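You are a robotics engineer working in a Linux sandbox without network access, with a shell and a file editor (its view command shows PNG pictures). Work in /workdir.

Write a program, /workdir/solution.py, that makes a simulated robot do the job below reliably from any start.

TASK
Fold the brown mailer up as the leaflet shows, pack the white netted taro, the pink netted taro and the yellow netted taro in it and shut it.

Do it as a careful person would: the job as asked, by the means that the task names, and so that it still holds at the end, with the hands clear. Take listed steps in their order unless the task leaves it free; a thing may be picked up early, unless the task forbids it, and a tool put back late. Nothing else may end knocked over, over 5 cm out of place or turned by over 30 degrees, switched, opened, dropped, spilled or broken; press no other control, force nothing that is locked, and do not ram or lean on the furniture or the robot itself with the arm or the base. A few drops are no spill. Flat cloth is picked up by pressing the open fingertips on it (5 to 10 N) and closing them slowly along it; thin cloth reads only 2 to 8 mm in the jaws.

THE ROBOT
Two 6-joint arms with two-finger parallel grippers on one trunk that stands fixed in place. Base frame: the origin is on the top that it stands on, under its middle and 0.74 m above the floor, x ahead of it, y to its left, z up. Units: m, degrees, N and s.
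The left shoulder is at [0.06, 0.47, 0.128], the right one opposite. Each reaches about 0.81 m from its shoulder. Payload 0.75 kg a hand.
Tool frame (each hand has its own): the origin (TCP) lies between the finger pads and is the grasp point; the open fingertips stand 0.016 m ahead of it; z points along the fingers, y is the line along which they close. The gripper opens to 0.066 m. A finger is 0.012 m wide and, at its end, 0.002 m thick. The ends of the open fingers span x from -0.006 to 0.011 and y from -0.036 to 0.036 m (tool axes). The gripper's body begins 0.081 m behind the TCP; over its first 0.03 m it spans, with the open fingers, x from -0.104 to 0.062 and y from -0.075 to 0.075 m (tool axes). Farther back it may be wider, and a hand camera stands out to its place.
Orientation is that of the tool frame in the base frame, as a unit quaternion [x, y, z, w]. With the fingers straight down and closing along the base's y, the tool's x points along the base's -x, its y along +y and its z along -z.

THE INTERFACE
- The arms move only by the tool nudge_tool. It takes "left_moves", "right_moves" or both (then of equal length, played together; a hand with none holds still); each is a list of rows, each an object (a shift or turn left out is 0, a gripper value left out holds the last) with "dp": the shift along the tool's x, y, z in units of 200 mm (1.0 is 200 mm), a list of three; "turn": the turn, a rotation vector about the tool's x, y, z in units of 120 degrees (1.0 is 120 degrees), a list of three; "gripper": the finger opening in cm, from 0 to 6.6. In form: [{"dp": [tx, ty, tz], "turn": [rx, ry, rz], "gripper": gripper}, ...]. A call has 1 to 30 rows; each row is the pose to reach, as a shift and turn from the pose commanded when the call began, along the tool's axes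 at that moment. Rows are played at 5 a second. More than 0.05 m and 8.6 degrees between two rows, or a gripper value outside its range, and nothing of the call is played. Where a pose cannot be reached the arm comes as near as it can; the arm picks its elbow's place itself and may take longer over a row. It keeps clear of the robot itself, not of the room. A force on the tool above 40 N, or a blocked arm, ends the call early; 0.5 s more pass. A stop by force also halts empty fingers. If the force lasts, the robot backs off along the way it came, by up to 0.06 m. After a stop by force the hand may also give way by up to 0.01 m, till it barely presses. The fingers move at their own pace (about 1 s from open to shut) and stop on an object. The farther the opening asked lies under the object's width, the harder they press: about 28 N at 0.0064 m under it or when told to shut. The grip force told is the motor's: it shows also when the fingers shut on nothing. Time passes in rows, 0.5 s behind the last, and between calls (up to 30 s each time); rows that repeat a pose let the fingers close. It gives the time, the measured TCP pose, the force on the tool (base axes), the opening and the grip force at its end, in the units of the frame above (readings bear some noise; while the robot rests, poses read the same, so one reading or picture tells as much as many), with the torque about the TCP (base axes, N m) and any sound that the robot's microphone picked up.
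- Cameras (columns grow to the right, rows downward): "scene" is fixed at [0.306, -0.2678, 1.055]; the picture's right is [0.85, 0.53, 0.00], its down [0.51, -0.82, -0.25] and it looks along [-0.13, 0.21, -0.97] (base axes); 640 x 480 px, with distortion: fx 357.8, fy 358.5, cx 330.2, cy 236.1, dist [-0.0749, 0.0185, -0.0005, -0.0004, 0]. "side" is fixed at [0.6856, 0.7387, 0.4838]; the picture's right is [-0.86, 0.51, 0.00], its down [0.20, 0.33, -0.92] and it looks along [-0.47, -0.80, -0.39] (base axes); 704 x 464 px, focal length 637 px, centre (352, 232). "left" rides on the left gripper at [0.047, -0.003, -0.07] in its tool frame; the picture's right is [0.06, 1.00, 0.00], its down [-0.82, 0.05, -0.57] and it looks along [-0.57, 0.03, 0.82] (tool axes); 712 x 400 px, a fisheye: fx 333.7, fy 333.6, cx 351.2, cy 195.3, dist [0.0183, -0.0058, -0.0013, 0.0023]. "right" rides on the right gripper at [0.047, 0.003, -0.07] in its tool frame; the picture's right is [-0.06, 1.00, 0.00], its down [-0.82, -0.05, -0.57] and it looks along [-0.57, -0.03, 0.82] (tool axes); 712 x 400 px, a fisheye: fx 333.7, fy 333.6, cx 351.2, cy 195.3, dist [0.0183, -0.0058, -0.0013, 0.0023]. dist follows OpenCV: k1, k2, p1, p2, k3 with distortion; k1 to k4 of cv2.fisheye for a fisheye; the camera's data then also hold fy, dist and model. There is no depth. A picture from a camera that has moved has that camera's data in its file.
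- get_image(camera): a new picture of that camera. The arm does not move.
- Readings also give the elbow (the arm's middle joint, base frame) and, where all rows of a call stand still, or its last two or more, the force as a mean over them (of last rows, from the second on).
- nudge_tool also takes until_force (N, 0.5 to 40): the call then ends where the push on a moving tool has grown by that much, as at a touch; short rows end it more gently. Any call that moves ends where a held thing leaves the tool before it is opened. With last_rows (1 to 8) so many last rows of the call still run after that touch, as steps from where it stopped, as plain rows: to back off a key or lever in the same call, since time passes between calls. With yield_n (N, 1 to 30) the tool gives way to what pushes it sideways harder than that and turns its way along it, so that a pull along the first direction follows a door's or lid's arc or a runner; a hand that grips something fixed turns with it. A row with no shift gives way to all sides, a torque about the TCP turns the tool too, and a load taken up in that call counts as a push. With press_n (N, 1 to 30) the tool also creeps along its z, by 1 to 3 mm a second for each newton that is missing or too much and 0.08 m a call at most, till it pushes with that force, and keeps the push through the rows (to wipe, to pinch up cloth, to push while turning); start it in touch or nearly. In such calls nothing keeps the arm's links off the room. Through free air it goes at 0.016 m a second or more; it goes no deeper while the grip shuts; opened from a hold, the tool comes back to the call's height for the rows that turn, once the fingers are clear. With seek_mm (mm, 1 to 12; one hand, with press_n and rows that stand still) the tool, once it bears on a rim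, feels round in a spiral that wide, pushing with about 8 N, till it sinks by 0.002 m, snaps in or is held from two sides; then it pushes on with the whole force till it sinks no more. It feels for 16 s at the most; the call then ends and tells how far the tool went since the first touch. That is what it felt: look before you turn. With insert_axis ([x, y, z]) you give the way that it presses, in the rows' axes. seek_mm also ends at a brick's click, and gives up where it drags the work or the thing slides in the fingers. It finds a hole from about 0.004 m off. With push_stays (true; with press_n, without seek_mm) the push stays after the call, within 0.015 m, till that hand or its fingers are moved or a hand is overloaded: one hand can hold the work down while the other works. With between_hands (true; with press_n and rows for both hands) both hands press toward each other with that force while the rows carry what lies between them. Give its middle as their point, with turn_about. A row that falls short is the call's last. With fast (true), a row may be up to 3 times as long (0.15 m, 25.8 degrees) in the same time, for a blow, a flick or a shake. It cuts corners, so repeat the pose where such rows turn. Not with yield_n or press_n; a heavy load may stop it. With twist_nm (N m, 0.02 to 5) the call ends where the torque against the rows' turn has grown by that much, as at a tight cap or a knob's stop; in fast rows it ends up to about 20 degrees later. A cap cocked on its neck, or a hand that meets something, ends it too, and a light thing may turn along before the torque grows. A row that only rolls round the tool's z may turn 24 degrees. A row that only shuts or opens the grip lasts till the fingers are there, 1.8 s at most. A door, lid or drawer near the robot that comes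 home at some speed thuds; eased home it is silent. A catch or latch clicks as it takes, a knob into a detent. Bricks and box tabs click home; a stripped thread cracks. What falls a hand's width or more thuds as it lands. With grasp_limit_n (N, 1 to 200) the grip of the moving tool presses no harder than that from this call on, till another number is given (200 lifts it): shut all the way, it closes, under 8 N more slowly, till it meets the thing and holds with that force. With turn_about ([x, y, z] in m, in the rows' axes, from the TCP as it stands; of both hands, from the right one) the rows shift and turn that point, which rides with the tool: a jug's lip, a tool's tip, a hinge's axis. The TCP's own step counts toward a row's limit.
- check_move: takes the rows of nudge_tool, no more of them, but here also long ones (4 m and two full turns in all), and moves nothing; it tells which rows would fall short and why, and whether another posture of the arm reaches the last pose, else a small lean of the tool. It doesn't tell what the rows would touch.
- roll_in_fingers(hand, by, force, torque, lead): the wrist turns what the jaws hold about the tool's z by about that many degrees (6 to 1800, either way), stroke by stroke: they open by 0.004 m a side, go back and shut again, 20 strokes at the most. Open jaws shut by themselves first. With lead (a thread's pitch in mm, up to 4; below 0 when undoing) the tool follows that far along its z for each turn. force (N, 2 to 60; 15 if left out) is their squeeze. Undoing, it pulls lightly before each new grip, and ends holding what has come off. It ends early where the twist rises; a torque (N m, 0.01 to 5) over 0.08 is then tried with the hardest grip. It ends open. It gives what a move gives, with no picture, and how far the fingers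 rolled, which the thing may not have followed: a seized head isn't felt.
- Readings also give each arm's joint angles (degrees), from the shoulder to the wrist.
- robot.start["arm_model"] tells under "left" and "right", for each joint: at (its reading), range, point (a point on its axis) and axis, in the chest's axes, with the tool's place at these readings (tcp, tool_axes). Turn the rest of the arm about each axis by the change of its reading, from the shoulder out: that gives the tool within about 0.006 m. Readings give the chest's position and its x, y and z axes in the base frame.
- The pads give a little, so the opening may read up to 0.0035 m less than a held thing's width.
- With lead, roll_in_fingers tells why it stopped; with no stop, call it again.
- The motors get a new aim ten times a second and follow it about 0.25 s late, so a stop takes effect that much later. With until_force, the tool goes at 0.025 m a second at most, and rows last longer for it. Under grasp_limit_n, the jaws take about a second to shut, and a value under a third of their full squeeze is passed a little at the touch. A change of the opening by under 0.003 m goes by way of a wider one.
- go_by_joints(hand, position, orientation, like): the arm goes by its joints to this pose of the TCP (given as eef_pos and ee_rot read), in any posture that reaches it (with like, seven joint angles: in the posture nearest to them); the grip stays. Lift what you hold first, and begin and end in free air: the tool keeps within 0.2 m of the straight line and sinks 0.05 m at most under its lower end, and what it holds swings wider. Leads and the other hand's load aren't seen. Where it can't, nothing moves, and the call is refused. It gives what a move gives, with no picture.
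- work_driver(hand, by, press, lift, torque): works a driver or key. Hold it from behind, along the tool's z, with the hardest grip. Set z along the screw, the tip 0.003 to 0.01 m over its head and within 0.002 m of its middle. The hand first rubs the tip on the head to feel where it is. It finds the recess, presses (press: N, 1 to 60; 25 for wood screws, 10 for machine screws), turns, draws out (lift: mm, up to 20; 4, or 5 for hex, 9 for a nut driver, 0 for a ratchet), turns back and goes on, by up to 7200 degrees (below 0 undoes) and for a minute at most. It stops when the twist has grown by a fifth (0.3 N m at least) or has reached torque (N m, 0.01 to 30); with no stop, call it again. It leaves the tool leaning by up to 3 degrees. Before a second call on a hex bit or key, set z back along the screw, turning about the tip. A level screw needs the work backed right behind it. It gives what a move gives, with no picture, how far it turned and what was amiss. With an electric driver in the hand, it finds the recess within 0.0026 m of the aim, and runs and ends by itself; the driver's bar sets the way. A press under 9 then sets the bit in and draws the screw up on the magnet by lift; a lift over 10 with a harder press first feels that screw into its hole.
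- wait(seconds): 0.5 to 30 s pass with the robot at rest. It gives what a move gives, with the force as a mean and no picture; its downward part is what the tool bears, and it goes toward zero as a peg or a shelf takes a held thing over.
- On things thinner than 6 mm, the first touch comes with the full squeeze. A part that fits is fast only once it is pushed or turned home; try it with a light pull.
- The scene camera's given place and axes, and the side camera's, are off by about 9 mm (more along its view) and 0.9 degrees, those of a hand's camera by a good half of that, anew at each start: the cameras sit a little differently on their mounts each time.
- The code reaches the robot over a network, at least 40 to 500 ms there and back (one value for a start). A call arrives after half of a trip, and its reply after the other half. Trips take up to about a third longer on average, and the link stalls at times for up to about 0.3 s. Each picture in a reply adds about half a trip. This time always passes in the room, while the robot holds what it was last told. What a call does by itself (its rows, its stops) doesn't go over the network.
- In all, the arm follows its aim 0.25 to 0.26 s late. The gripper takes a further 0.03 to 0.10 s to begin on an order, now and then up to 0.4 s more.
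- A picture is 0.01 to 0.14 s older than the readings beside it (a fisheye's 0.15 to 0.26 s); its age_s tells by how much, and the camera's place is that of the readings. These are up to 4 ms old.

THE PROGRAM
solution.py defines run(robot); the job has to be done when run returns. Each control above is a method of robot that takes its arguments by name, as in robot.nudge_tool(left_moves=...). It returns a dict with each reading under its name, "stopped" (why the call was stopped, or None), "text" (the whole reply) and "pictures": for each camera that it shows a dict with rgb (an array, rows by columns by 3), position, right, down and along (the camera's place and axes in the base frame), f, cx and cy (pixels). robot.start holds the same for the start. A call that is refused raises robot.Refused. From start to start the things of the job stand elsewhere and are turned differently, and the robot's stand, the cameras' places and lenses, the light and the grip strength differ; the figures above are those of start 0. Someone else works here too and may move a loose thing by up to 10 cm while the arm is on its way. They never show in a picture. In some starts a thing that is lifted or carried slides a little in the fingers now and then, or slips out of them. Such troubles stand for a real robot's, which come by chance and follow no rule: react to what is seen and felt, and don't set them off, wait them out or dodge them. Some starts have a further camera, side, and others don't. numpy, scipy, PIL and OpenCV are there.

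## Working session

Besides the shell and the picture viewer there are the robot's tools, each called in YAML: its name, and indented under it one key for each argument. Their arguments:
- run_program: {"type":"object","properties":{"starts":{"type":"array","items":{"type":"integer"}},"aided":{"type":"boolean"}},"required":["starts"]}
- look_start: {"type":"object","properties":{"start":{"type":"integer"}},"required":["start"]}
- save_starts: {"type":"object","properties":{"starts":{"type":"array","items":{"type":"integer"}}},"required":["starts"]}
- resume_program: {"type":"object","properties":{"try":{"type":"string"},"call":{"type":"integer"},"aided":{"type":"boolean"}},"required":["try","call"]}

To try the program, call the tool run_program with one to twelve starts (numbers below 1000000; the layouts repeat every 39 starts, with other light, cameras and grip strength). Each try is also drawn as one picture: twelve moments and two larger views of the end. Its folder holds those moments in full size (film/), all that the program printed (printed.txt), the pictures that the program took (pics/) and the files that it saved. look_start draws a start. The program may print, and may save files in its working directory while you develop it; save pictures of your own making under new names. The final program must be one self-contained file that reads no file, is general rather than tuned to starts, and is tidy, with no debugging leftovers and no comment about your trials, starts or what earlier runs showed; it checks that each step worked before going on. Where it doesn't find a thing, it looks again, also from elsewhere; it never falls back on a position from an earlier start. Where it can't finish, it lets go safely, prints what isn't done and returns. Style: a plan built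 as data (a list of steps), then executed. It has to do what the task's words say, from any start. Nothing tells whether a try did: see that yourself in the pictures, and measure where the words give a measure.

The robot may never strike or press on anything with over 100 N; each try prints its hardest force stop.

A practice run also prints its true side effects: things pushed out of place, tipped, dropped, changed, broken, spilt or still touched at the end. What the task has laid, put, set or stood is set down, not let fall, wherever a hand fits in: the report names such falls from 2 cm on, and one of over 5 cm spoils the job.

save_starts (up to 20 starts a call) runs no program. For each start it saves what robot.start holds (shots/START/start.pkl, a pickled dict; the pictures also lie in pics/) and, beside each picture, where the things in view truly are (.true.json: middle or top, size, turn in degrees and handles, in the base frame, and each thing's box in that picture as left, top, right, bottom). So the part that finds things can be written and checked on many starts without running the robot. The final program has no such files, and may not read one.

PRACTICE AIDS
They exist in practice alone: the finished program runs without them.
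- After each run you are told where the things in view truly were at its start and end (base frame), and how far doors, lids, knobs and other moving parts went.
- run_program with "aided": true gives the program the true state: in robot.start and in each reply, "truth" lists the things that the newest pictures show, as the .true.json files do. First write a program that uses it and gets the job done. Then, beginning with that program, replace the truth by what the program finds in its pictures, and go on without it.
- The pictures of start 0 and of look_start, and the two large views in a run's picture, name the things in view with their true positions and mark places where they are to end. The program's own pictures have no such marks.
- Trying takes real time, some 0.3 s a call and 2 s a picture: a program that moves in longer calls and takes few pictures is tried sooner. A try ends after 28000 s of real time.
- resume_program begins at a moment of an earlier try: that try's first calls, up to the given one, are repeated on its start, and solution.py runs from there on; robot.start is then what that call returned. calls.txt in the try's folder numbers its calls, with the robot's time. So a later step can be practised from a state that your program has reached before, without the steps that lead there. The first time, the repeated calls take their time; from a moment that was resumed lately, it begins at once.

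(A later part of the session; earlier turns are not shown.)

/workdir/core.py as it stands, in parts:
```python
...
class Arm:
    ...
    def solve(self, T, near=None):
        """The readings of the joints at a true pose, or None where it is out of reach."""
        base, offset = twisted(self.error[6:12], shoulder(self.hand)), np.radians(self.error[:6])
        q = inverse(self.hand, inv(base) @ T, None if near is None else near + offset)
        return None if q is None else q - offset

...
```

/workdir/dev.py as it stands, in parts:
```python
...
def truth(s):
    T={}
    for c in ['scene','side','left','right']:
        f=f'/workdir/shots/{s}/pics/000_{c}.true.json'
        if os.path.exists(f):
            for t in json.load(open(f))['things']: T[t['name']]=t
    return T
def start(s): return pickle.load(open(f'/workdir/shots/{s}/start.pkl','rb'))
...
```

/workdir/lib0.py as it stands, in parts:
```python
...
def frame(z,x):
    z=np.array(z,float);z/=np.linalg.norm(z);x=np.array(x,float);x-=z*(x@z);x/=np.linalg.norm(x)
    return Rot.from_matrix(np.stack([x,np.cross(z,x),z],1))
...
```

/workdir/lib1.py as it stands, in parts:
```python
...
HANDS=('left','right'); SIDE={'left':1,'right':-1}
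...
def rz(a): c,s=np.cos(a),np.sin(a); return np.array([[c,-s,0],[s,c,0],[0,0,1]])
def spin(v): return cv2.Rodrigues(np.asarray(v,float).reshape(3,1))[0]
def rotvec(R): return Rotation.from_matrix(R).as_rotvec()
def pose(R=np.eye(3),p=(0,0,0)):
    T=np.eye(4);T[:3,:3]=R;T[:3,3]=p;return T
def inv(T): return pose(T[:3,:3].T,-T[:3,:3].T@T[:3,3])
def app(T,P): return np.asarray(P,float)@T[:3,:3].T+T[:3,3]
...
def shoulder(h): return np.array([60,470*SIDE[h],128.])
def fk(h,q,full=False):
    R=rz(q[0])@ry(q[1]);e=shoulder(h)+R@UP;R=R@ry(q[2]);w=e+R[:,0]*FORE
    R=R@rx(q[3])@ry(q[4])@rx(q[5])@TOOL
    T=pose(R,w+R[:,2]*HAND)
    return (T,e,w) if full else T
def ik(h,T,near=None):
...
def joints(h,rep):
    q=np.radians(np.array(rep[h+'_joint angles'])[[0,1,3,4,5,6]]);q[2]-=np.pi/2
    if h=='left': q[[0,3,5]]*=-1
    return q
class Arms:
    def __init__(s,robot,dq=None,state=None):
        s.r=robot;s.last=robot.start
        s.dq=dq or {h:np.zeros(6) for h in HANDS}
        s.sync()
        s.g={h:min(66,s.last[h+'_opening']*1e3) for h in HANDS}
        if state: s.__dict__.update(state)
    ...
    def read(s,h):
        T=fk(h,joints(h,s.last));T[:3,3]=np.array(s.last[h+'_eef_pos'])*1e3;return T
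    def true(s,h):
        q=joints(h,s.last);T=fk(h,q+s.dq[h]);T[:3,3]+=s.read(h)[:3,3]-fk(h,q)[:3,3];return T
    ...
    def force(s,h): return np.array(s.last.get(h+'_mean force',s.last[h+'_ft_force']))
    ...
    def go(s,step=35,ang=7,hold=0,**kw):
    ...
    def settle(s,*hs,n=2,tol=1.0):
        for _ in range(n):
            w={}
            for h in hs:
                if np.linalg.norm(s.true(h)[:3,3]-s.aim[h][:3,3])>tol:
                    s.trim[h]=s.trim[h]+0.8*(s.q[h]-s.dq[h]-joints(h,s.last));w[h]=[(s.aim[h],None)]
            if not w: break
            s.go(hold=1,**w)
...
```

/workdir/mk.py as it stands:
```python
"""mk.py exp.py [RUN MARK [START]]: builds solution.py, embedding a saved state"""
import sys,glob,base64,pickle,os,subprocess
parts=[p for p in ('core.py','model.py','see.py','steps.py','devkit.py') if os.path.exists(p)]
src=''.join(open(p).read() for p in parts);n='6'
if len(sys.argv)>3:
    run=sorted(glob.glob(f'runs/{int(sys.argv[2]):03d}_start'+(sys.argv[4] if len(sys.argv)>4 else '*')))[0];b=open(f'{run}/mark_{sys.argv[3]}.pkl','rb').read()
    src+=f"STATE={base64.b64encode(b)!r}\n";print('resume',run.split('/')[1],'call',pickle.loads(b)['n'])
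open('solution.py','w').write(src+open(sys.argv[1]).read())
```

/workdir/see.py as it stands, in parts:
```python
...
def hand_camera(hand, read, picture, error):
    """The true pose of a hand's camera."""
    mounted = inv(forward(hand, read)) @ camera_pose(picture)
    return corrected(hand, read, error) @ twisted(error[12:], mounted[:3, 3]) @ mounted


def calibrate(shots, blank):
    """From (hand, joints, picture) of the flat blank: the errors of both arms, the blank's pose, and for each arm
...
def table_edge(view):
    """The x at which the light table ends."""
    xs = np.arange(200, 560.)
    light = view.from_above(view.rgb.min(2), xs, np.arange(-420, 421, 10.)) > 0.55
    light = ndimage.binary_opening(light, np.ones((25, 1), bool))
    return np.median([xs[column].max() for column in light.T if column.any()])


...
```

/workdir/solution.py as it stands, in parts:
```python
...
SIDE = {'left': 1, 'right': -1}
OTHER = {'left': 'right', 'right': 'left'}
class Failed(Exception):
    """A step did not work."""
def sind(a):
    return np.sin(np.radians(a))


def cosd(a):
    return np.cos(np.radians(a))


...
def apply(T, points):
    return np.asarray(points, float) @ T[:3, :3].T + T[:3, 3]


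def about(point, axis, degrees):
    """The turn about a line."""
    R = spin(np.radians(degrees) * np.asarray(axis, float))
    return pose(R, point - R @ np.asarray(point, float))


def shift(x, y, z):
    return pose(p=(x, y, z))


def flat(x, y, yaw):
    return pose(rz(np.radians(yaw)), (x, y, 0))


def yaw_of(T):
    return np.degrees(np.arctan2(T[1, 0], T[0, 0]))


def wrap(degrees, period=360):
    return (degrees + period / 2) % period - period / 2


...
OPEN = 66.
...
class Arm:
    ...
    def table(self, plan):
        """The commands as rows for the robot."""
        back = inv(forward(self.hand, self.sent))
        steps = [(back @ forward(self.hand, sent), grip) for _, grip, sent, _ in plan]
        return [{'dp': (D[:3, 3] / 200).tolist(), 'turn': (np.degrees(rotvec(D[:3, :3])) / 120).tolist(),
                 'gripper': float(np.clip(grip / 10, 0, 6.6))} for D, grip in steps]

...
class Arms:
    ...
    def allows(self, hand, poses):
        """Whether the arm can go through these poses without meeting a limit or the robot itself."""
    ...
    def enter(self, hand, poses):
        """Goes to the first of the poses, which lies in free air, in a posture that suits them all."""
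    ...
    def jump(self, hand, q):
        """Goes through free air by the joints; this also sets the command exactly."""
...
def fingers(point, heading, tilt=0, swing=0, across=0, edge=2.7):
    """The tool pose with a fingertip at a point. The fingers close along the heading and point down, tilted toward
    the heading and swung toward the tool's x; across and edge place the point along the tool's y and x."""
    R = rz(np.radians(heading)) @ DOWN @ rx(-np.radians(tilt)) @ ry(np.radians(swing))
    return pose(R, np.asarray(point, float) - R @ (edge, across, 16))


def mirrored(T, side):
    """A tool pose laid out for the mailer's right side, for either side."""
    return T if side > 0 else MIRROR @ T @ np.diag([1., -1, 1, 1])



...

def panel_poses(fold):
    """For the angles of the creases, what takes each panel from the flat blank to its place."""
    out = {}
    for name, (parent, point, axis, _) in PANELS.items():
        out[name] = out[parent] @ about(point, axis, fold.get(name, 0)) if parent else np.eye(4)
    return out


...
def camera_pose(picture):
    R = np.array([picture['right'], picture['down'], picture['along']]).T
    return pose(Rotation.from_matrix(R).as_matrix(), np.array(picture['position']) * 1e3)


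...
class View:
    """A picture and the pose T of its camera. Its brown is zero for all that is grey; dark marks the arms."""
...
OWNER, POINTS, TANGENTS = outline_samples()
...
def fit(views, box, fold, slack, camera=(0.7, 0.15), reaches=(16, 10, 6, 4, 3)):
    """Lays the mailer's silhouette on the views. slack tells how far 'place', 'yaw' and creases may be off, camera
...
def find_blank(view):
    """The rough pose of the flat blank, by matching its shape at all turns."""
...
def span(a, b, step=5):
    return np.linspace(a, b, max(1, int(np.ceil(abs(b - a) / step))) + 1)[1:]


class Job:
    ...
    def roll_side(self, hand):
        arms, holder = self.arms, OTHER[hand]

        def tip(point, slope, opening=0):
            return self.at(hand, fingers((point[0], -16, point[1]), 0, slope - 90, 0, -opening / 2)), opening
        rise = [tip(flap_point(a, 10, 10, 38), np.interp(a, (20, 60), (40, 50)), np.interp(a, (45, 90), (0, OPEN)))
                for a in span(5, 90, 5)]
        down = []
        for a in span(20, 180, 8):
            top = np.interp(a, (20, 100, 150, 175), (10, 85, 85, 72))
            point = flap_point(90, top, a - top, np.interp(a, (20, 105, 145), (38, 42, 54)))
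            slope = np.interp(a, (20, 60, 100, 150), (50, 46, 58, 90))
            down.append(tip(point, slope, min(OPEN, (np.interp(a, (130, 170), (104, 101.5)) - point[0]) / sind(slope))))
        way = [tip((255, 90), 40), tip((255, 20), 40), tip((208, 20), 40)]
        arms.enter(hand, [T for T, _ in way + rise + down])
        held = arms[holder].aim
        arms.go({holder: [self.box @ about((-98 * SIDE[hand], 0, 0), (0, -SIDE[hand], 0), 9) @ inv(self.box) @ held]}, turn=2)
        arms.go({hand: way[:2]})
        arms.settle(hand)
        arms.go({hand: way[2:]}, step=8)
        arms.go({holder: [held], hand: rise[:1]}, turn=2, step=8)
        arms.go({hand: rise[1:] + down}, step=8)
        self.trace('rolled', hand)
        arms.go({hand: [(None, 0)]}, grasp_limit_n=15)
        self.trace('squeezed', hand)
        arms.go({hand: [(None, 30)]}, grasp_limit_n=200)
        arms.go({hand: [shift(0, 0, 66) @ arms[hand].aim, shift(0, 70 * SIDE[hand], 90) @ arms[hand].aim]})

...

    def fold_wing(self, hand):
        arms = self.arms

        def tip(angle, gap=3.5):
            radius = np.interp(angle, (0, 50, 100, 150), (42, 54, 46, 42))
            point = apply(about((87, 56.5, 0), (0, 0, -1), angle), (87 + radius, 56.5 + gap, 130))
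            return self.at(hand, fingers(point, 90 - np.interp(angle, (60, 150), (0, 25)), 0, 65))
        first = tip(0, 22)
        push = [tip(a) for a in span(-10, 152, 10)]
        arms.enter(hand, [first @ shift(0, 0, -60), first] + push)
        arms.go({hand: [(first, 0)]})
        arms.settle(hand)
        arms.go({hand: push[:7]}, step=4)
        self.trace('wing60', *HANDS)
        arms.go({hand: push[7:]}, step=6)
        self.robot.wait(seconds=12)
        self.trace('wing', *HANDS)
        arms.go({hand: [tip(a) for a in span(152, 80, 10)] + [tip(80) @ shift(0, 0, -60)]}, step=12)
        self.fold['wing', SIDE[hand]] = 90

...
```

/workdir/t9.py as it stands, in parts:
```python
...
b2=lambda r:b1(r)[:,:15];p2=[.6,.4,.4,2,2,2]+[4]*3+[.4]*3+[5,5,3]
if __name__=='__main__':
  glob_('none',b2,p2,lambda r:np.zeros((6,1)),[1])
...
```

```bash
cd /workdir; cat > steps.py <<'E'


# ---------------------------------------------------------------- the job

COLOURS = ('white', 'pink', 'yellow')
FLIP = np.diag([1., -1, 1, 1])
HOME = fingers((255, 340, 190), 0, 0, -35)
SURVEY = [HOME, fingers((190, 210, 200), 30, 20, 10), fingers((290, 180, 100), -30, -40, -10),
          fingers((280, 0, 100), -30, 0, -50), fingers((250, 110, 140), -20, 20, 20), fingers((160, 30, 220), 120, 40, 60),
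          fingers((190, -30, 130), 160, 10, 0), fingers((270, 10, 160), 180, -30, 70), fingers((280, 250, 150), 160, -10, 60)]
LOOKOUTS = [fingers((190, 270, 230), 90, 0, 25), fingers((330, 400, 230), 90, 0, 25), fingers((330, 130, 260), 90, 0, 25)]
BENCH = flat(255, 0, 90)        # where the mailer is folded and packed
ASIDE = [flat(85, 280, 90), flat(0, 280, 90), flat(255, 490, 90), flat(40, 280, 90)]


def for_hand(hand, T):
    """A pose on the robot's left, for either hand."""
    return T if hand == 'left' else FLIP @ T @ FLIP


def wall_turn(sign, angle):
    """Takes a pose laid out at the upright front (-1) or back (+1) wall to the wall's angle."""
    return about((0, 56.5 * sign, 1.5), (sign, 0, 0), angle - 90)


def flap_point(outer, top, inner, along):
    """(u, z) of a point on the outside of the inner wall, for the angles of the side flap's three creases."""
    point = np.array([98.3, 1.5])
    for length, angle in ((62.9, outer), (7, outer + top), (along, outer + top + inner)):
        point = point + length * np.array([cosd(angle), sind(angle)])
    return point + 1.5 * np.array([sind(angle), -cosd(angle)])


def taro_grip(spot, swing, lean=0):
    """The tool pose round a taro that lies along the v of a frame on the table."""
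    return spot @ fingers((0, 0, 17), 0, lean, swing) @ shift(0, 0, 8)


def slide(start, goal, n=4):
    """Poses on the table, evenly from one to another."""
    turn = wrap(yaw_of(goal) - yaw_of(start))
    return [flat(*(start + (goal - start) * k)[:2, 3], yaw_of(start) + turn * k) for k in np.linspace(0, 1, n + 1)]


def apart(a, b):
    return np.linalg.norm((a - b)[:2, 3])


class Job:
    """What is known of the mailer and the taros, and the things that the hands can do with them."""

    def __init__(self, robot):
        self.robot, self.arms = robot, Arms(robot)
        self.scene = self.edge = self.box = None
        self.fold, self.taros = {}, {}

    # ------------------------------------------------------------ looking

    def picture(self, camera):
        self.arms.wait(0.5)
        return self.robot.get_image(camera=camera)['pictures'][camera]

    def view(self, camera):
        picture = self.picture(camera)
        if camera == 'scene':
            return View(picture, self.scene, (0.3, 0.04))
        return View(picture, hand_camera(camera, self.arms[camera].read, picture, self.arms[camera].error))

    def blank_in_scene(self):
        picture = self.picture('scene')
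        view = View(picture, camera_pose(picture))
        blank, _, share, _ = fit([view], find_blank(view)[1], {}, {'place': 20, 'yaw': 5}, (6, 4, 3))
        if share < 0.3:
            raise Failed('the flat mailer is not to be seen')
        return picture, blank

    def survey(self):
        """Finds the flat blank, and measures the errors of arms and cameras on it."""
        self.jump_home()
        _, before = self.blank_in_scene()
        shots = []
        for hand in HANDS:
            for T in SURVEY:
                self.arms.jump(hand, self.arms[hand].solve(for_hand(hand, T)))
                picture = self.picture(hand)
                shots.append((hand, self.arms[hand].read, picture))
            self.jump_home()
        picture, after = self.blank_in_scene()
        errors, blank, agreeing = calibrate(shots, after)
        if apart(before, after) > 3 or min(agreeing.values()) < 6:
            raise Failed('the pictures of the flat mailer do not agree')
        for hand in HANDS:
            self.arms[hand].error = errors[hand]
        view = View(picture, camera_pose(picture), (8, 0.9))
        fit([view], blank, {}, {}, (14, 10, 6, 4, 3))
        self.scene, self.edge, self.box = view.T, table_edge(view), blank
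        self.jump_home()

    def look(self, *creases):
        """Finds the mailer's place and the angles of its creases anew; those named may have changed much."""
        slack = {'place': 15, 'yaw': 4, **{name: 2 for name in self.fold}, **{name: 12 for name in creases}}
        self.box, self.fold, share, _ = fit([self.view(c) for c in ('scene', *HANDS)], self.box, self.fold, slack)

    def find(self, colour):
        """Where a taro lies: by the scene camera, else by the hands' cameras from several places."""
        best = find_taro(self.view('scene'), colour)
        for T in LOOKOUTS:
            for hand in HANDS:
                if best[0] < 0.75:
                    self.arms.enter(hand, [for_hand(hand, T)])
                    best = max(best, *(find_taro(self.view(c), colour) for c in (hand, 'scene')), key=lambda b: b[0])
                    self.park(hand)
        if best[0] < 0.55:
            raise Failed(f'the {colour} taro is not to be seen')
        self.taros[colour] = best[1]
        return best[1]

    # ------------------------------------------------------------ plain moves

    def at(self, hand, T):
        """A tool pose laid out for the left hand at the mailer, for this hand in the base frame."""
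        return self.box @ mirrored(T, SIDE[hand])

    def jump_home(self, *hands):
        for hand in hands or sorted(HANDS, key=lambda h: -SIDE[h] * self.arms[h].true()[1, 3]):
            self.arms.jump(hand, self.arms[hand].solve(for_hand(hand, HOME)))

    def park(self, *hands):
        for hand in hands:
            self.arms.enter(hand, [for_hand(hand, HOME)])
            self.arms.go({hand: [(None, OPEN)]})
            self.jump_home(hand)

    def pinch(self, hand, T):
        self.arms.go({hand: [T]})
        self.arms.settle(hand)
        self.arms.go({hand: [(None, 8)]})
        self.arms.go({hand: [(None, 0)]})

    def let_go(self, hand, back=70, opening=40):
        self.arms.go({hand: [(None, opening)]})
        self.arms.go({hand: [self.arms[hand].aim @ shift(0, 0, -back)]})
        self.park(hand)

    def overfold(self, hand, grip, start, stages, seconds=15):
        """Takes a pinched wall well past upright, lets its crease set, and stands it up again."""
        arms = self.arms
        arms.go({hand: [grip(a) for a in span(start, 135)]})
        arms[hand].pressing = True
        for angle in stages:
            arms.go({hand: [grip(angle)]}, turn=2)
        arms.wait(seconds)
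        self.trace('over', hand)
        arms.go({hand: [grip(a) for a in span(stages[-1], 135)]})
        arms[hand].pressing = False
        arms.go({hand: [grip(a) for a in span(135, 88)]})

    def front_grip(self, hand, angle=88, u=40, swing=-35, height=42):
        return self.at(hand, wall_turn(-1, angle) @ fingers((u, -56.5, height), -90, 0, swing))

    def hold_front(self, hand, *further, **how):
        grip = self.front_grip(hand, self.fold['front'], **how)
        self.arms.enter(hand, [grip @ shift(0, 0, -90), grip, *further])
        self.arms.go({hand: [(grip @ shift(0, 0, -50), 40)]})
        self.pinch(hand, grip)

    def hold_lid(self, hand, to):
        def grip(angle):
            return self.at(hand, wall_turn(1, angle) @ fingers((35, 56.5, 160), -90, 0, -12))
        _, v, z = apply(panel_poses(self.fold)['lid'], (0, 215, 1.5))
        lean = np.degrees(np.arctan2(z - 1.5, v - 56.5))
        self.arms.enter(hand, [grip(lean) @ shift(0, 0, -95), grip(lean), grip(to)])
        self.pinch(hand, grip(lean))
        self.arms.go({hand: [grip(a) for a in span(lean, to)]}, turn=3)
        self.fold['back'] += to - lean

    # ------------------------------------------------------------ the taros

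    def overhang(self):
        """The place of the blank at which its front wall stands out over the table's edge."""
        return flat(self.edge - 52, 0, 90)

    def in_the_way(self, taro):
        swept = np.concatenate([apply(B, POINTS) for B in slide(self.box, self.overhang(), 8)])
        x, y = taro[:2, 3]
        return abs(y) < 235 or (x > 105 and abs(y) < 450) or np.linalg.norm(swept[:, :2] - (x, y), axis=1).min() < 48

    def grip_for(self, hand, taro):
        """A grip on a taro that the arm can take with room to spare at its own base."""
        for turn in (90, -90):
            for swing in (22, 30, 40):
                grip = taro_grip(flat(*taro[:2, 3], wrap(yaw_of(taro), 180) + turn), swing)
                toward = (shoulder(hand) - grip[:3, 3])[:2]
                if self.arms.allows(hand, [shift(0, 0, 110) @ grip, shift(*toward * 18 / np.linalg.norm(toward), 0) @ grip]):
                    return grip, swing
        raise Failed('a taro is out of reach')

    def pick(self, hand, colour):
        """Comes down on a taro, looking at it on the way, and shuts the fingers on it."""
        arms, height = self.arms, 110
        for _ in range(6):
            taro = self.taros[colour]
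            grip, swing = self.grip_for(hand, taro)
            arms.enter(hand, [shift(0, 0, height) @ grip, grip])
            score, seen = find_taro(self.view(hand), colour, taro[:2, 3])
            self.note(colour, score, seen)
            if score < 0.5:
                raise Failed(f'the {colour} taro is not where it was')
            self.taros[colour] = seen
            if height < 110 and apart(seen, taro) < 6 and abs(wrap(yaw_of(seen) - yaw_of(taro), 180)) < 20:
                break
            height = 55 if apart(seen, taro) < 30 else 110
        else:
            raise Failed(f'the {colour} taro does not keep still')
        arms.go({hand: [grip]}, step=10)
        arms.settle(hand)
        arms.go({hand: [(None, 0)]}, grasp_limit_n=15)
        arms.wait(1.5)
        self.trace(f'gripped {swing}', hand)
        if not 25 < arms.opening(hand) < 55:
            raise Failed(f'the fingers missed the {colour} taro')
        return grip, swing

    def low_way(self, colour, grip, goal):
        """From one grip on the table to another, as low as the other taros allow."""
        crossed = any(apart(T, taro) < 70 for T in slide(grip, goal, 20) for c, taro in self.taros.items() if c != colour)
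        return [shift(0, 0, 45 if crossed else 15) @ T for T in (grip, goal)]

    def set_down(self, hand, colour, way, goal):
        arms = self.arms
        arms.go({hand: way + [shift(0, 0, 8) @ goal]}, step=20, carrying=True)
        arms.settle(hand)
        arms.go({hand: [goal]}, step=4)
        self.trace('down', hand)
        arms.go({hand: [(None, min(OPEN, arms.opening(hand) + 8))]}, grasp_limit_n=200)
        arms.go({hand: [goal @ shift(0, 0, -80)]}, step=15)
        score, self.taros[colour] = find_taro(self.view(hand), colour, goal[:2, 3], 60)
        self.note(colour, score, self.taros[colour])
        if score < 0.45:
            raise Failed(f'the {colour} taro is not where it was set down')

    def put_aside(self, colour):
        taro = self.find(colour)
        if not self.in_the_way(taro):
            return
        hand = 'left' if taro[1, 3] > 0 else 'right'
        spots = [T for T in (flat(S[0, 3], S[1, 3] * SIDE[hand], 90) for S in ASIDE) if not self.in_the_way(T)
                 and all(apart(T, other) > 78 for c, other in self.taros.items() if c != colour)]
        if not spots:
            raise Failed(f'there is no room for the {colour} taro')
        grip, swing = self.pick(hand, colour)
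        goal = taro_grip(spots[0], swing)
        self.set_down(hand, colour, self.low_way(colour, grip, goal), goal)
        self.park(hand)

    def pack(self, colour, u, v):
        hand = 'left' if self.find(colour)[1, 3] > self.box[1, 3] else 'right'
        grip, _ = self.pick(hand, colour)
        goal = taro_grip(self.box @ shift(u, v, 3), 25, 9 * np.sign(u))
        beside, near = (taro_grip(self.box @ shift(out * SIDE[hand], -15, 0), 25) for out in (235, 150))
        way = self.low_way(colour, grip, beside) + [shift(0, 0, 15) @ near, shift(0, 0, 80) @ near, shift(0, 0, 77) @ goal]
        self.set_down(hand, colour, way, goal)
        self.arms.go({hand: [shift(0, 0, 105) @ beside]})
        self.park(hand)
        self.look()

    # ------------------------------------------------------------ the front and back walls

    def drag(self):
        """Slides the blank under two fingertips."""
        arms = self.arms

        def tip(z):
            return fingers((130, -30, z), 90, 0, 10)
        self.look()
        for hand in HANDS:
            arms.enter(hand, [self.at(hand, tip(120)), self.at(hand, tip(0))])
        arms.go({h: [(self.at(h, tip(14)), 8)] for h in HANDS})
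        arms.settle(*HANDS)
        for hand in HANDS:
            arms[hand].pressing = True
        arms.go({h: [self.at(h, tip(-1))] for h in HANDS}, step=5)
        arms.go({h: [B @ mirrored(tip(-1), SIDE[h]) for B in slide(self.box, self.overhang())] for h in HANDS}, step=10, turn=3)
        self.box = self.overhang()
        self.trace('dragged', *HANDS)
        arms.go({h: [shift(*(arms[h].aim - arms[h].true())[:2, 3], 0) @ arms[h].aim] for h in HANDS}, step=4)
        for hand in HANDS:
            arms[hand].pressing = False
        arms.go({h: [shift(0, 0, 15) @ arms[h].true(), self.at(h, tip(120))] for h in HANDS})
        self.park(*HANDS)
        self.look()

    def raise_front(self, hand='right'):
        """Pinches the front wall from the side, where it stands out over the table's edge, and folds it up."""
        arms = self.arms

        def grip(angle):
            return self.front_grip(hand, angle, 80, -53)
        under = shift(0, 0, -10) @ grip(20)
        way = [shift(0, 0, 100) @ grip(60) @ shift(0, 0, -60), under @ shift(0, 0, -75), under]
        arms.enter(hand, way + [grip(a) for a in span(20, 137, 20)])
        arms.go({hand: [(way[1], 50), under]})
        arms.settle(hand)
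        arms.go({hand: [(grip(20), 16)]}, step=3)
        arms.go({hand: [(None, 0)]})
        arms.go({hand: [grip(a) for a in span(20, 136)]})
        self.trace('front', hand)
        arms.wait(5)
        arms.go({hand: [grip(a) for a in span(136, 80)]})
        self.fold['front'] = 78
        self.let_go(hand, 60, 30)
        self.look('front')

    def upright_grip(self, angle):
        return self.front_grip('right', angle, 40, -8, 44)

    def set_front(self):
        """Overfolds the front wall till it stays upright."""
        self.hold_front('right', self.upright_grip(120), self.upright_grip(152), swing=-8, height=44)
        self.overfold('right', self.upright_grip, self.fold['front'], (140, 145, 149))
        self.fold['front'] = 87
        self.let_go('right')
        self.look('front')

    def ear_grip(self, wall, ear=None, along=10, low=0):
        """The left hand's grip on the back ear, bent so that the hand stays clear of the table."""
        ear = np.interp(wall, (0, 60, 105, 150), (45, 0, 0, -35)) if ear is None else ear
        return self.at('left', wall_turn(1, wall) @ about((95, 56.5, 0), (0, 0, -1), ear)
                       @ fingers((95 + along, 56.5 - low, 44.5), -90, 0, -62))

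    def raise_back(self):
        """The right hand draws the lid out from under the pole and tips the mailer, so that a finger of the left
        gets under the back ear; by that ear the back wall is folded up."""
        arms, grip = self.arms, self.ear_grip
        self.hold_front('right', swing=-8, height=44)
        self.box = flat(345, 0, 90)
        arms.go({'right': [self.upright_grip(88)]}, step=10)
        arms.go({'right': [self.box @ about((-98, 0, 0), (0, -1, 0), 8) @ inv(self.box) @ self.upright_grip(88)]}, turn=2)
        self.trace('tipped', 'right')

        def under(u, z):
            return shift(0, u - 105.6, z - 12) @ grip(0, 45, 15, 33)
        arms.enter('left', [shift(0, 0, 70) @ grip(10, 10) @ shift(0, 0, -70), under(170, 30), under(170, 7), under(136, 7),
                            grip(0), grip(60)] + [BENCH @ inv(self.box) @ grip(a) for a in span(60, 158, 20)])
        arms.go({'left': [under(170, 30), under(165, 10)]})
        arms.settle('left')
        arms.go({'left': [under(136, 10)]}, step=10)
        arms.go({'right': [self.upright_grip(88)]}, turn=2)
        arms.go({'left': [under(128, 16), grip(0, 45, 10, 33)]}, step=6)
        arms.go({'left': [(grip(0), 8)]}, step=5)
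        arms.go({'left': [(None, 0)]})
        self.trace('pinched', 'left')
        arms.go({'left': [grip(a) for a in span(0, 70)]})
        self.box, self.fold['back'] = BENCH, 70
        arms.go({'right': [self.upright_grip(88)], 'left': [grip(70)]}, step=10)
        self.let_go('right', 60)
        self.overfold('left', grip, 70, (142, 149, 156))
        self.fold['back'] = 85
        self.let_go('left')
        self.look('back', 'lid', ('back ear', 1))

    # ------------------------------------------------------------ the ears and the side walls

    def fold_ear(self, hand, sign):
        arms = self.arms

        def tip(angle, gap=3.5, radius=42):
            ear = about((95, 56.5 * sign, 0), (0, 0, -sign), angle)
            return self.at(hand, fingers(apply(ear, (95 + radius, (56.5 + gap) * sign, 27)), -96 - 6 * sign, 0, -55))
        first = tip(0, 26, 38)
        way = [shift(0, 0, 60) @ first @ shift(0, 0, -50), first @ shift(0, 0, -25), first]
        push = [tip(a) for a in span(-10, 140, 10)]
        arms.enter(hand, way + push)
        arms.go({hand: [(way[1], 0), first]})
        arms.settle(hand)
        arms.go({hand: push}, step=8)
        arms.wait(10)
        self.trace('ear', hand)
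        arms.go({hand: [tip(a) for a in span(140, 70, 10)] + [tip(70) @ shift(0, 0, -60)]}, step=12)
        self.fold['back ear' if sign > 0 else 'front ear', SIDE[hand]] = 80

    def fold_ears(self, hand):
        self.hold_front(OTHER[hand])
        self.fold_ear(hand, 1)
        self.fold_ear(hand, -1)
        self.park(hand)
        self.let_go(OTHER[hand])
        self.look(('back ear', SIDE[hand]), ('front ear', SIDE[hand]))

    def roll_side(self, hand):
        """The other hand holds the lid and tips the mailer, so that a finger gets under the side flap; that finger
        lifts the flap and rolls it over the ears."""
        arms, holder = self.arms, OTHER[hand]
        self.hold_lid(holder, 93)

        def tip(point, slope, opening=0):
            return self.at(hand, fingers((point[0], -16, point[1]), 0, slope - 90, 0, -opening / 2)), opening
        rise = [tip(flap_point(a, 10, 10, 38), np.interp(a, (20, 60), (40, 50)), np.interp(a, (45, 90), (0, OPEN)))
                for a in span(5, 90, 5)]
        down = []
        for a in span(20, 180, 8):
            top = np.interp(a, (20, 100, 150, 175), (10, 85, 85, 72))
            point = flap_point(90, top, a - top, np.interp(a, (20, 105, 145), (38, 42, 54)))
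            slope = np.interp(a, (20, 60, 100, 150), (50, 46, 58, 90))
            down.append(tip(point, slope, min(OPEN, (np.interp(a, (130, 170), (104, 101.5)) - point[0]) / sind(slope))))
        way = [tip((255, 90), 40), tip((255, 20), 40), tip((208, 20), 40)]
        arms.enter(hand, [T for T, _ in way + rise + down])
        held = arms[holder].aim
        arms.go({holder: [self.box @ about((-98 * SIDE[hand], 0, 0), (0, -SIDE[hand], 0), 9) @ inv(self.box) @ held]}, turn=2)
        arms.go({hand: way[:2]})
        arms.settle(hand)
        arms.go({hand: way[2:]}, step=8)
        self.trace('under', hand)
        arms.go({holder: [held], hand: rise[:1]}, turn=2, step=8)
        arms.go({hand: rise[1:] + down}, step=8)
        self.trace('rolled', hand)
        arms.go({hand: [(None, 0)]}, grasp_limit_n=15)
        self.trace('squeezed', hand)
        arms.go({hand: [(None, 30)]}, grasp_limit_n=200)
        arms.go({hand: [shift(0, 0, 66) @ arms[hand].aim, shift(0, 70 * SIDE[hand], 90) @ arms[hand].aim]})
        self.fold.update({(name, SIDE[hand]): 90 for name in ('front ear', 'back ear', 'outer', 'top', 'inner')})
        self.seat(hand)
        self.park(hand)
        self.let_go(holder, 95)
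        self.look('back', 'front', ('outer', SIDE[hand]))

    def seat(self, hand):
        """Presses a side wall down, so that its tabs go into the slots of the floor."""
        arms = self.arms

        def tip(z):
            return self.at(hand, fingers((91.5, -20, z), -25, 0, 0))
        arms.enter(hand, [tip(110), tip(60)])
        arms.go({hand: [(tip(74), 0)]})
        arms.settle(hand)
        arms[hand].pressing = True
        for z in (65, 62.5, 60):
            arms.go({hand: [tip(z)]}, step=2)
        self.trace('seat', hand)
        arms.wait(8)
        arms.go({hand: [tip(72)]}, step=4)
        arms[hand].pressing = False
        arms.go({hand: [tip(110)]})

    # ------------------------------------------------------------ the lid

    def fold_wing(self, hand):
        arms = self.arms
        self.hold_lid(OTHER[hand], 88)

        def tip(angle, gap=3.5):
            radius = np.interp(angle, (0, 50, 100, 150), (42, 54, 46, 42))
            point = apply(about((87, 56.5, 0), (0, 0, -1), angle), (87 + radius, 56.5 + gap, 130))
            return self.at(hand, fingers(point, 90 - np.interp(angle, (60, 150), (0, 25)), 0, 65))
        first = tip(0, 22)
        push = [tip(a) for a in span(-10, 152, 10)]
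        arms.enter(hand, [first @ shift(0, 0, -60), first] + push)
        arms.go({hand: [(first, 0)]})
        arms.settle(hand)
        arms.go({hand: push[:7]}, step=4)
        arms.go({hand: push[7:]}, step=6)
        arms.wait(12)
        self.trace('wing', hand)
        arms.go({hand: [tip(a) for a in span(152, 80, 10)] + [tip(80) @ shift(0, 0, -60)]}, step=12)
        self.fold['wing', SIDE[hand]] = 85
        self.park(hand)
        self.let_go(OTHER[hand], 95)
        self.look(('wing', SIDE[hand]), 'lid')

    def bend_tuck(self, hand='right'):
        arms = self.arms

        def grip(angle):
            return self.at(hand, about((0, 56.5, 175), (1, 0, 0), angle) @ fingers((30, 56.5, 190), -90, 0, -30))
        arms.enter(hand, [grip(0) @ shift(0, 0, -70)] + [grip(a) for a in span(-20, 100, 20)])
        arms.go({hand: [(None, 50)]})
        self.pinch(hand, grip(0))
        arms.go({hand: [grip(a) for a in span(0, 100)]})
        self.trace('tuck', hand)
        arms.go({hand: [grip(a) for a in span(100, 55)]})
        self.fold['tuck'] = 55
        self.let_go(hand)
        self.look('tuck', 'lid')

    def shut(self, hand='right'):
        """One hand straddles lid and tuck flap and steers the flap in behind the front wall; the other backs the box."""
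        arms, holder = self.arms, OTHER[hand]

        def straddle(lid, tuck, gap=0, behind=0):
            P = panel_poses({'back': 90, 'lid': lid, 'tuck': tuck})
            front, rear = apply(P['tuck'], (-35, 230 + 36, -gap)), apply(P['lid'], (-35, 119.7 + 76, -behind))
            line = front - rear
            tilt = np.degrees(np.arctan2(line[2], -line[1]))
            opening = min(OPEN, np.linalg.norm(line))
            return self.at(hand, fingers(front, -90, tilt, -15, opening / 2)), opening

        def press(lid, tilt):
            point = apply(panel_poses({'back': 90, 'lid': lid})['lid'], (-35, 119.7 + 80, 0))
            return self.at(hand, fingers(point, -90, tilt, -15, -OPEN / 2)), OPEN
        way = [straddle(0, 50, 8, 26), straddle(10, 65, 0, 22), straddle(20, 75, 0, 15), straddle(30, 82, 0, 7), straddle(40, 88)]
        bend = [straddle(*a) for a in ((42, 100), (44, 110), (46, 116), (54, 116), (61, 115), (67, 112))]
        down = [press(69, -15), press(76, 0), press(84, 6), press(90, 8), press(93, 8)]
        above = way[0][0] @ shift(0, 0, -50)
        arms.enter(hand, [shift(0, 170 * SIDE[hand], 20) @ above, above] + [T for T, _ in way + bend + down])
        arms.go({hand: [above, (None, way[0][1]), way[0]]})
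        arms.settle(hand)
        arms.go({hand: way[1:]}, step=5, turn=3)
        self.fold.update(lid=40, tuck=88)
        self.trace('over', hand)
        stop = self.at(holder, fingers((42, 58, 40), 115, 0, 50, -2))
        away = [shift(-12, 0, 0) @ stop, shift(-12, 0, 0) @ stop @ shift(0, 0, -150)]
        arms.enter(holder, away[::-1] + [stop])
        arms.go({holder: [(away[0], 0)]})
        arms.go({holder: [stop]}, step=4)
        arms.settle(holder)
        for k, w in enumerate(bend):
            arms.go({hand: [w]}, step=5, turn=3)
            arms.settle(hand, within=1.5)
            if k > 2: self.trace(f'bend{k}', hand)
        arms[hand].pressing = True
        for k, w in enumerate(down):
            arms.go({hand: [w]}, step=5, turn=3)
            if k % 2 == 0: self.trace(f'down{k}', hand)
        arms.wait(15)
        self.fold.update(lid=90, tuck=90)
        arms.go({holder: away})
        arms[hand].pressing = False
        arms.go({hand: [shift(0, 0, 70) @ arms[hand].aim]}, step=10)
        self.park(*HANDS)
        self.look('lid')
E
cat > devkit.py <<'E'

# ================================================================ development aids
import pickle, base64, time, sys, traceback
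KEY={'front wall':'front','back wall':'back','lid':'lid','tuck flap':'tuck',**{f'{w} {a}':(b,s) for w,s in(('right',1),('left',-1)) for a,b in (('front ear','front ear'),('back ear','back ear'),('outer wall','outer'),('wall top','top'),('inner wall','inner'),('lid wing','wing'))}}
def short(k): return k if isinstance(k,str) else ''.join(w[0] for w in k[0].split())+'-+'[k[1]>0]
DRY=False;TRUTH=True
class Counted:
    def __init__(s,r,n=0): s.r=r;s.n=n;s.start=r.start;s.Refused=r.Refused;s.known={};s.prev={};s.G=np.eye(4);s.take(r.start)
    def take(s,o):
        if o.get('truth'): s.truth=o['truth'];s.known.update({t['name']:t for t in s.truth})
    def __getattr__(s,k):
        f=getattr(s.r,k)
        def g(**kw):
            s.n+=1;o=f(**kw);s.take(o)
            for l in o.get('text','').splitlines():
                if l.startswith('heard'): print('   #%d'%s.n,l[:60])
            if o.get('stopped'): print('   #%d stopped'%s.n,o['stopped'][:110])
            return o
        return g
    def box(s): return s.G@true_box(s.truth if any(t['name']=='brown mailer' for t in s.truth) else s.known.values())
    def fold(s): return {KEY[n[13:]]:t['now'] for n,t in s.known.items() if n[13:] in KEY}
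    def taros(s): return {k:s.G@T for k,T in true_taros(s.known.values()).items()}
def true_box(truth):
    F={'front wall':(0,-56.5),'back wall':(0,56.5),'left outer wall':(-98.3,0),'right outer wall':(98.3,0)};a=[];b=[];y=None
    for t in truth:
        if t['name']=='brown mailer': y=np.radians(t['yaw']);a.append(0);b.append(complex(*t['centre'][:2])*1e3)
        elif t['name'][13:] in F: a.append(complex(*F[t['name'][13:]]));b.append(complex(*t['pivot'][:2])*1e3)
    a=np.array(a);b=np.array(b);r=((b-b.mean())*np.conj(a-a.mean())).sum()+(np.exp(1j*y)*4000 if y is not None else 0);r/=abs(r);c=b.mean()-r*a.mean()
    return pose(rz(np.angle(r)),[c.real,c.imag,0])
def true_taros(truth): return {t['name'].split()[0]:flat(t['centre'][0]*1e3,t['centre'][1]*1e3,t['yaw']) for t in truth if t['name'].endswith('netted taro') and 'goal' not in t['name']}
def xyw(T): return np.r_[T[:2,3],yaw_of(T)]
def fm(v,d=0): return '('+' '.join(f'{x:.{d}f}' for x in v)+')'
def show(tag,J,hs=()):
    R=J.robot;A=J.arms;o=[]
    if R.known:
        o.append('d'+fm(xyw(inv(J.box)@R.box())));t=R.known['brown mailer']['tilt'];o+=[f't{t}']*(t>0)
        for k,v in R.fold().items():
            if abs(v-R.prev.get(k,0))>2.5: R.prev[k]=v;o.append(f'{short(k)}={v:.0f}')
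    for h in hs:
        P=[2.7,0,16];e=apply(inv(J.box)@A[h].true(),P)-apply(inv(J.box)@A[h].aim,P)
        o.append(f'|e{fm(e)} F{fm(J.box[:3,:3].T@A.force(h))} g{A.opening(h):.0f}')
    print(f"[{tag} #{R.n}]",' '.join(o))
def _trace(J,tag,*hs):
    if DRY: return
    if J.robot.known: J.robot.get_image(camera='scene')
    show(tag,J,hs)
def _note(J,c,score,T):
    e=xyw(inv(J.robot.taros()[c])@T) if c in J.robot.taros() else np.zeros(3);e[2]=wrap(e[2],180);print(f'   {c} {score:.2f} err{fm(e)}')
Job.trace=_trace;Job.note=_note
_look,_survey,_view=Job.look,Job.survey,Job.view
def _survey2(J):
    R=J.robot
    if DRY: J.jump_home();J.box=R.box();J.edge=356;J.scene=np.eye(4);return
    _survey(J)
    if R.known: R.G=J.box@inv(R.box())
    print('survey',fm(xyw(J.box)),'edge',J.edge,'gauge',fm(xyw(R.G),1))
def _view2(J,c):
    if DRY: return J
    v=_view(J,c);R=J.robot;J.seen.append(dict(n=R.n,camera=c,T=v.T.copy(),doubt=v.doubt,lens={k:x for k,x in v.lens.items() if k!='rgb'},png=cv2.imencode('.png',v.lens['rgb'])[1],taros=R.taros()));return v
def _look2(J,*creases):
    R=J.robot
    if DRY: return
    guess=J.box,dict(J.fold);k=len(J.seen);_look(J,*creases)
    if not R.known: print(f'[look #{R.n}]',fm(xyw(J.box)),' '.join(f'{short(k)}={J.fold[k]:.0f}' for k in creases));return
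    B,F=R.box(),R.fold();J.looks.append(dict(n=R.n,views=list(range(k,len(J.seen))),guess=guess,creases=creases,box=B,fold=F,got=(J.box,dict(J.fold))))
    show('look '+fm(xyw(B))+''.join(f' !{short(k)}{J.fold.get(k,0)-F[k]:+.0f}' for k in F if abs(J.fold.get(k,0)-F[k])>3),J)
    if TRUTH: J.box,J.fold=B,{k:v for k,v in F.items() if k in J.fold}
Job.survey=_survey2;Job.look=_look2;Job.view=_view2;Job.seen=[];Job.looks=[];Job.last=None
_find_taro=find_taro
def find_taro(view,colour,near=None,within=150):
    if not DRY: return _find_taro(view,colour,near,within)
    T=view.taros.get(colour,view.robot.taros()[colour])
    return 1,T if within==150 else flat(*near,0)
def mark(name,J):
    A=J.arms
    pickle.dump(dict(n=J.robot.n,arm={h:A[h].__dict__ for h in HANDS},reply={k:v for k,v in A.reply.items() if k!='pictures'},R={k:getattr(J.robot,k) for k in('G','known','prev')},
        job={k:v for k,v in J.__dict__.items() if k not in('robot','arms')}),open(f'mark_{name}.pkl','wb'))
def begin(robot):
    S=pickle.loads(base64.b64decode(STATE)) if 'STATE' in globals() else None
    J=Job.last=Job(Counted(robot,S['n'] if S else 0))
    if S:
        J.__dict__.update(S['job']);J.robot.__dict__.update(S['R'])
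        for h in HANDS: J.arms[h].__dict__.update(S['arm'][h])
    return J
def play(J,steps):
    try:
        for name,*args in steps:
            print('==',name,*args);getattr(J,name)(*args);mark('_'.join([name,*map(str,args[:1])]),J)
    except Exception as e:
        print('FAILED',repr(e)[:200],[f'{f.name}:{f.lineno}' for f in traceback.extract_tb(e.__traceback__)][1:5],file=sys.stderr if DRY else sys.stdout)
    pickle.dump((J.seen,J.looks),open('seen.pkl','wb'))
ALL=[('survey',),*[('find',c) for c in COLOURS],*[('put_aside',c) for c in COLOURS],('drag',),('raise_front',),('set_front',),('raise_back',),('fold_ears','left'),('fold_ears','right'),
 ('roll_side','right'),('roll_side','left'),('pack','white',-45,-6),('pack','pink',0,19),('pack','yellow',45,-6),('fold_wing','right'),('fold_wing','left'),('bend_tuck',),('shut',)]
def after(name): return ALL[['_'.join([s[0],*map(str,s[1:2])]) for s in ALL].index(name)+1:]
E
cat > e17.py <<'E'
def run(robot):
    play(begin(robot),ALL)
E
cat > dry.py <<'E'
"""dry run of solution.py on a kinematic mock: catches joint limits, table and hand-hand clearance"""
import base64,sys,pickle,numpy as np,io,contextlib,os,cv2,inspect
from dev import truth,start
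import lib1 as L
def grid(x,y,z,d=9): return np.stack(np.meshgrid(*[np.linspace(a,b,int((b-a)/d)+2) for a,b in (x,y,z)]),-1).reshape(-1,3)
PARTS=(((-104,-61),(-21,21),(-125,-85)),((-61,-25),(-21,21),(-115,-90)),((-14,18),(-75,75),(-112,-81)),((35,62),(-16,16),(-90,-66)),((-25,25),(-30,30),(-260,-112)))
BODY=np.vstack([grid(*p) for p in PARTS]);COARSE=np.vstack([grid(*p,30) for p in PARTS])
def fing(g): return np.array([(x,s*(g/2+t),z) for s in(-1,1) for z in np.linspace(16,-80,13) for k in[(16-z)/70] for x in(-2.3-11*min(k,1),7.7+20*min(k,1)) for t in(0,2+22*k)])
LOW=[]
class Mock:
    class Refused(Exception): pass
    def __init__(s,n,rep=None):
        s.start=dict(rep or start(n));s.start['truth']=list(truth(n).values());s.last=dict(s.start);s.n=0
        s.q={h:L.joints(h,s.start) for h in L.HANDS};s.g={h:s.start[h+'_opening']*1e3 for h in L.HANDS};s.t=s.start['clock']
        s.T={h:L.fk(h,s.q[h]) for h in L.HANDS}
        for h in L.HANDS: s.T[h][:3,3]=np.array(s.start[h+'_eef_pos'])*1e3
    def rep(s):
        r=dict(s.last);r['stopped']=None;r['clock']=round(s.t,1);r['text']=''
        for h in L.HANDS:
            q=s.q[h].copy()
            if h=='left': q[[0,3,5]]*=-1
            q[2]+=np.pi/2;q=np.degrees(q);r[h+'_joint angles']=[q[0],q[1],0,*q[2:]];r[h+'_eef_pos']=list(s.T[h][:3,3]/1e3);r[h+'_opening']=max(s.g[h],40*getattr(s,'lim',0))/1e3
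        return r
    def begin(s):
        s.n+=1;s.worst=s.low=1e9;s.hits=set();s.where=[f.function for f in inspect.stack(0) if f.filename=='solution.py' and f.function not in('g','go','move','run','play')][::-1];s.free='enter' in s.where or 'jump' in s.where
    def check(s,M):
        J=G['Job'].last;T={h:G['corrected'](h,s.q[h],J.arms[h].error) for h in L.HANDS}
        C={h:L.app(T[h],np.vstack([COARSE,fing(s.g[h])[::3]])) for h in L.HANDS}
        s.worst=min(s.worst,np.sqrt(((C['left'][:,None]-C['right'][None])**2).sum(-1).min()))
        for h in M:
            s.low=min(s.low,C[h][:len(COARSE),2].min())
            if s.where[0] not in('pack','put_aside','fold_wing','shut'): LOW.append(C[h][C[h][:,2]<48])
            if J.box is None: continue
            D=L.app(T[h],np.vstack([BODY,fing(s.g[h])]) if s.free else BODY)
            for name,P in G['panel_poses'](J.fold).items():
                P=L.app(L.inv(J.box@P),D);o=np.array(G['PANELS'][name][3],np.float32);e=12*s.free;m=(np.abs(P[:,2]-1.5)<6+e)&(P[:,0]>o[:,0].min()-e)&(P[:,0]<o[:,0].max()+e)&(P[:,1]>o[:,1].min()-e)&(P[:,1]<o[:,1].max()+e)
                if any(cv2.pointPolygonTest(o,(float(p[0]),float(p[1])),True)>=-e for p in P[m]): s.hits.add((h,name))
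    def end(s,M):
        if s.worst<18 or s.low<10 or s.hits: print(f'!! {s.n}','>'.join(s.where),f'apart {s.worst:.0f} low {s.low:.0f}',s.hits or '',file=sys.stderr)
        if V: print(s.n,'>'.join(s.where),{h:np.round(np.degrees(s.q[h])).astype(int).tolist() for h in M},round(s.worst),round(s.low),file=sys.stderr)
        return s.rep()
    def nudge_tool(s,left_moves=None,right_moves=None,**kw):
        s.begin();M={h:m for h,m in(('left',left_moves),('right',right_moves)) if m};T0=dict(s.T)
        if 'grasp_limit_n' in kw: s.lim=kw['grasp_limit_n']<100
        for i in range(len(next(iter(M.values())))):
            for h,m in M.items():
                r=m[i];T=T0[h]@L.pose(L.spin(np.radians(np.array(r.get('turn',[0,0,0]))*120)),np.array(r.get('dp',[0,0,0]))*200)
                D=L.inv(s.T[h])@T
                if np.linalg.norm(D[:3,3])>50 or np.degrees(np.linalg.norm(L.rotvec(D[:3,:3])))>8.6: print('!! row too long',s.n,i,h,file=sys.stderr)
                s.T[h]=T;q=L.ik(h,T,s.q[h])
                if np.abs(q-s.q[h]).max()>0.5: print('!! joint jump',s.n,i,h,np.round(np.degrees(q)),file=sys.stderr)
                s.q[h]=q;s.g[h]=r.get('gripper',s.g[h]/10)*10
            s.check(M);s.t+=.2
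        s.t+=.6;return s.end(M)
    def go_by_joints(s,hand,position,orientation,like):
        s.begin();s.T[hand]=L.pose(L.Rotation.from_quat(orientation).as_matrix(),np.array(position)*1e3);a=s.q[hand];b=L.ik(hand,s.T[hand],L.joints(hand,{hand+'_joint angles':like}))
        if np.abs(a-b).max()>.1 and 'survey' not in s.where[0]: print('jump',s.n,'>'.join(s.where),hand,np.round(np.degrees(a)),np.round(np.degrees(b)),file=sys.stderr)
        for k in np.linspace(0,1,2+int(np.abs(a-b).max()*10)): s.q[hand]=a+(b-a)*k;s.check([hand])
        s.t+=3;return s.end([hand])
    def check_move(s,**k): s.n+=1;return dict(s.rep(),text='every row is in reach')
    def wait(s,seconds): s.n+=1;s.t+=seconds;return s.rep()
    def get_image(s,camera): s.n+=1;return s.rep()
V='-v' in sys.argv
if __name__=='__main__':
    n=int(sys.argv[1]) if len(sys.argv)>1 and sys.argv[1].isdigit() else 6
    src=open('/workdir/solution.py').read();os.makedirs('/tmp/dry',exist_ok=True);os.chdir('/tmp/dry')
    G={};exec(compile(src,'solution.py','exec'),G);G['DRY']=True
    S=pickle.loads(base64.b64decode(G['STATE'])) if 'STATE' in G else None
    m=Mock(n,S and S['reply'])
    if S:
        m.n=S['n']
        for h in L.HANDS: m.q[h]=S['arm'][h]['sent'];m.T[h]=L.fk(h,m.q[h]);S['arm'][h]['read']=m.q[h];S['arm'][h]['sag']=np.zeros(6)
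        G['STATE']=base64.b64encode(pickle.dumps(S))
    G['Arm'].play=lambda s,q:np.zeros(6)
    with contextlib.redirect_stdout(io.StringIO() if '-p' not in sys.argv else sys.stdout): G['run'](m)
    print('dry ok',m.n,'calls',round(m.t),'s')
    if '-l' in sys.argv:
        P=np.vstack(LOW)
        for y in range(-440,440,40):
            k=(P[:,1]>=y)&(P[:,1]<y+40)
            if k.any(): print(y,P[k,0].min().round(),P[k,0].max().round(),end='; ')
E
python mk.py e17.py; OMP_NUM_THREADS=1 timeout 500 python dry.py 6 -l 2>&1 | cut -c1-220
```

```text
jump 32 drag>enter>jump right [  2. -30.  40.  35.  81. -93.] [ 55.   2.  17.   6.  63. 146.]
jump 41 drag>park>enter>jump right [ 48.  11.   4.   7.  68. 135.] [  2. -30.  40.  35.  81. -93.]
jump 44 raise_front>enter>jump right [  2. -30.  40.  35.  81. -93.] [  23.   20.    1. -119.  -77.  109.]
!! 45 raise_front apart 465 low -49 
!! 46 raise_front apart 466 low -47 
!! 47 raise_front apart 468 low -39 
!! 48 raise_front apart 435 low -30 
jump 55 raise_front>let_go>park>jump_home>jump right [   2.  -30.   40. -145.  -81.   87.] [  2. -30.  40.  35.  81. -93.]
!! 64 set_front>overfold apart 297 low 7 {('right', 'back')}
jump 80 raise_back>enter>jump left [ -2. -30.  40. -35.  81.  93.] [-63.  -4.  76.   0. -58.  86.]
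jump 105 raise_back>let_go>park>jump_home>jump left [ -2. -30.  40. 145. -81. -87.] [ -2. -30.  40. -35.  81.  93.]
!! 162 roll_side apart 81 low 42 {('right', ('wing', -1))}
!! 163 roll_side apart 19 low 85 {('right', ('wing', -1))}
!! 166 roll_side apart 23 low 117 {('right', 'tuck'), ('right', ('wing', -1)), ('right', 'lid')}
!! 175 roll_side>park>enter apart 34 low 195 {('right', 'tuck')}
!! 193 roll_side apart 81 low 42 {('left', ('wing', 1))}
!! 194 roll_side apart 19 low 85 {('left', ('wing', 1))}
!! 197 roll_side apart 23 low 117 {('left', 'lid'), ('left', 'tuck'), ('left', ('wing', 1))}
!! 206 roll_side>park>enter apart 34 low 195 {('left', 'tuck')}
!! 237 pack>set_down apart 264 low 71 {('right', 'tuck')}
jump 267 fold_wing>enter>jump right [  2. -30.  40.  35.  81. -93.] [ 38. -30.  65.  88.  46.  64.]
!! 314 shut apart 207 low 177 {('right', 'tuck')}
!! 326 shut apart 60 low 140 {('right', 'tuck')}
!! 327 shut apart 54 low 132 {('right', 'tuck'), ('right', 'lid')}
!! 328 shut apart 53 low 128 {('right', 'tuck'), ('right', 'lid')}
dry ok 337 calls 772 s
-440 256.0 288.0; -400 256.0 591.0; -360 246.0 595.0; -320 246.0 600.0; -280 182.0 580.0; -240 165.0 576.0; -200 167.0 569.0; -160 169.0 571.0; -120 223.0 557.0; -80 175.0 411.0; -40 188.0 403.0; 0 294.0 314.0; 40 223.0 
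```

```bash
cd /workdir; python - <<'E'
s=open('steps.py').read()
def rep(a,b):
    global s
    assert s.count(a)==1,a
    s=s.replace(a,b)
rep("        arms.go({hand: [tip(110)]})\n","        arms.go({hand: [tip(105), shift(20, 90 * SIDE[hand], 0) @ tip(105)]})\n")
rep("""        way = self.low_way(colour, grip, beside) + [shift(0, 0, 15) @ near, shift(0, 0, 80) @ near, shift(0, 0, 77) @ goal]
""","""        over = [shift(0, 0, 15) @ near, shift(0, 0, 80) @ near, shift(max(0, v), 0, 77) @ goal]
        way = self.low_way(colour, grip, beside) + over
""")
rep("""        return abs(y) < 235 or (x > 105 and abs(y) < 450) or np.linalg.norm(swept[:, :2] - (x, y), axis=1).min() < 48
""","""        return abs(y) < np.interp(x, (100, 130, 190, 210), (235, 320, 320, 470)) or np.hypot(*(swept[:, :2] - (x, y)).T).min() < 48
""")
open('steps.py','w').write(s)
E
python mk.py e17.py; OMP_NUM_THREADS=1 timeout 500 python dry.py 32 -l 2>&1 | grep -v "^jump\|raise_front" | cut -c1-520
```

```text
FAILED Failed('the right arm meets a joint limit [  72.   13.   27.   -1.   39. -177.]') ['drag:903', 'go:276', 'move:255', 'commands:214']
dry ok 48 calls 93 s
-120 112.0 157.0; -80 124.0 149.0; 120 238.0 283.0; 160 248.0 272.0; 
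```

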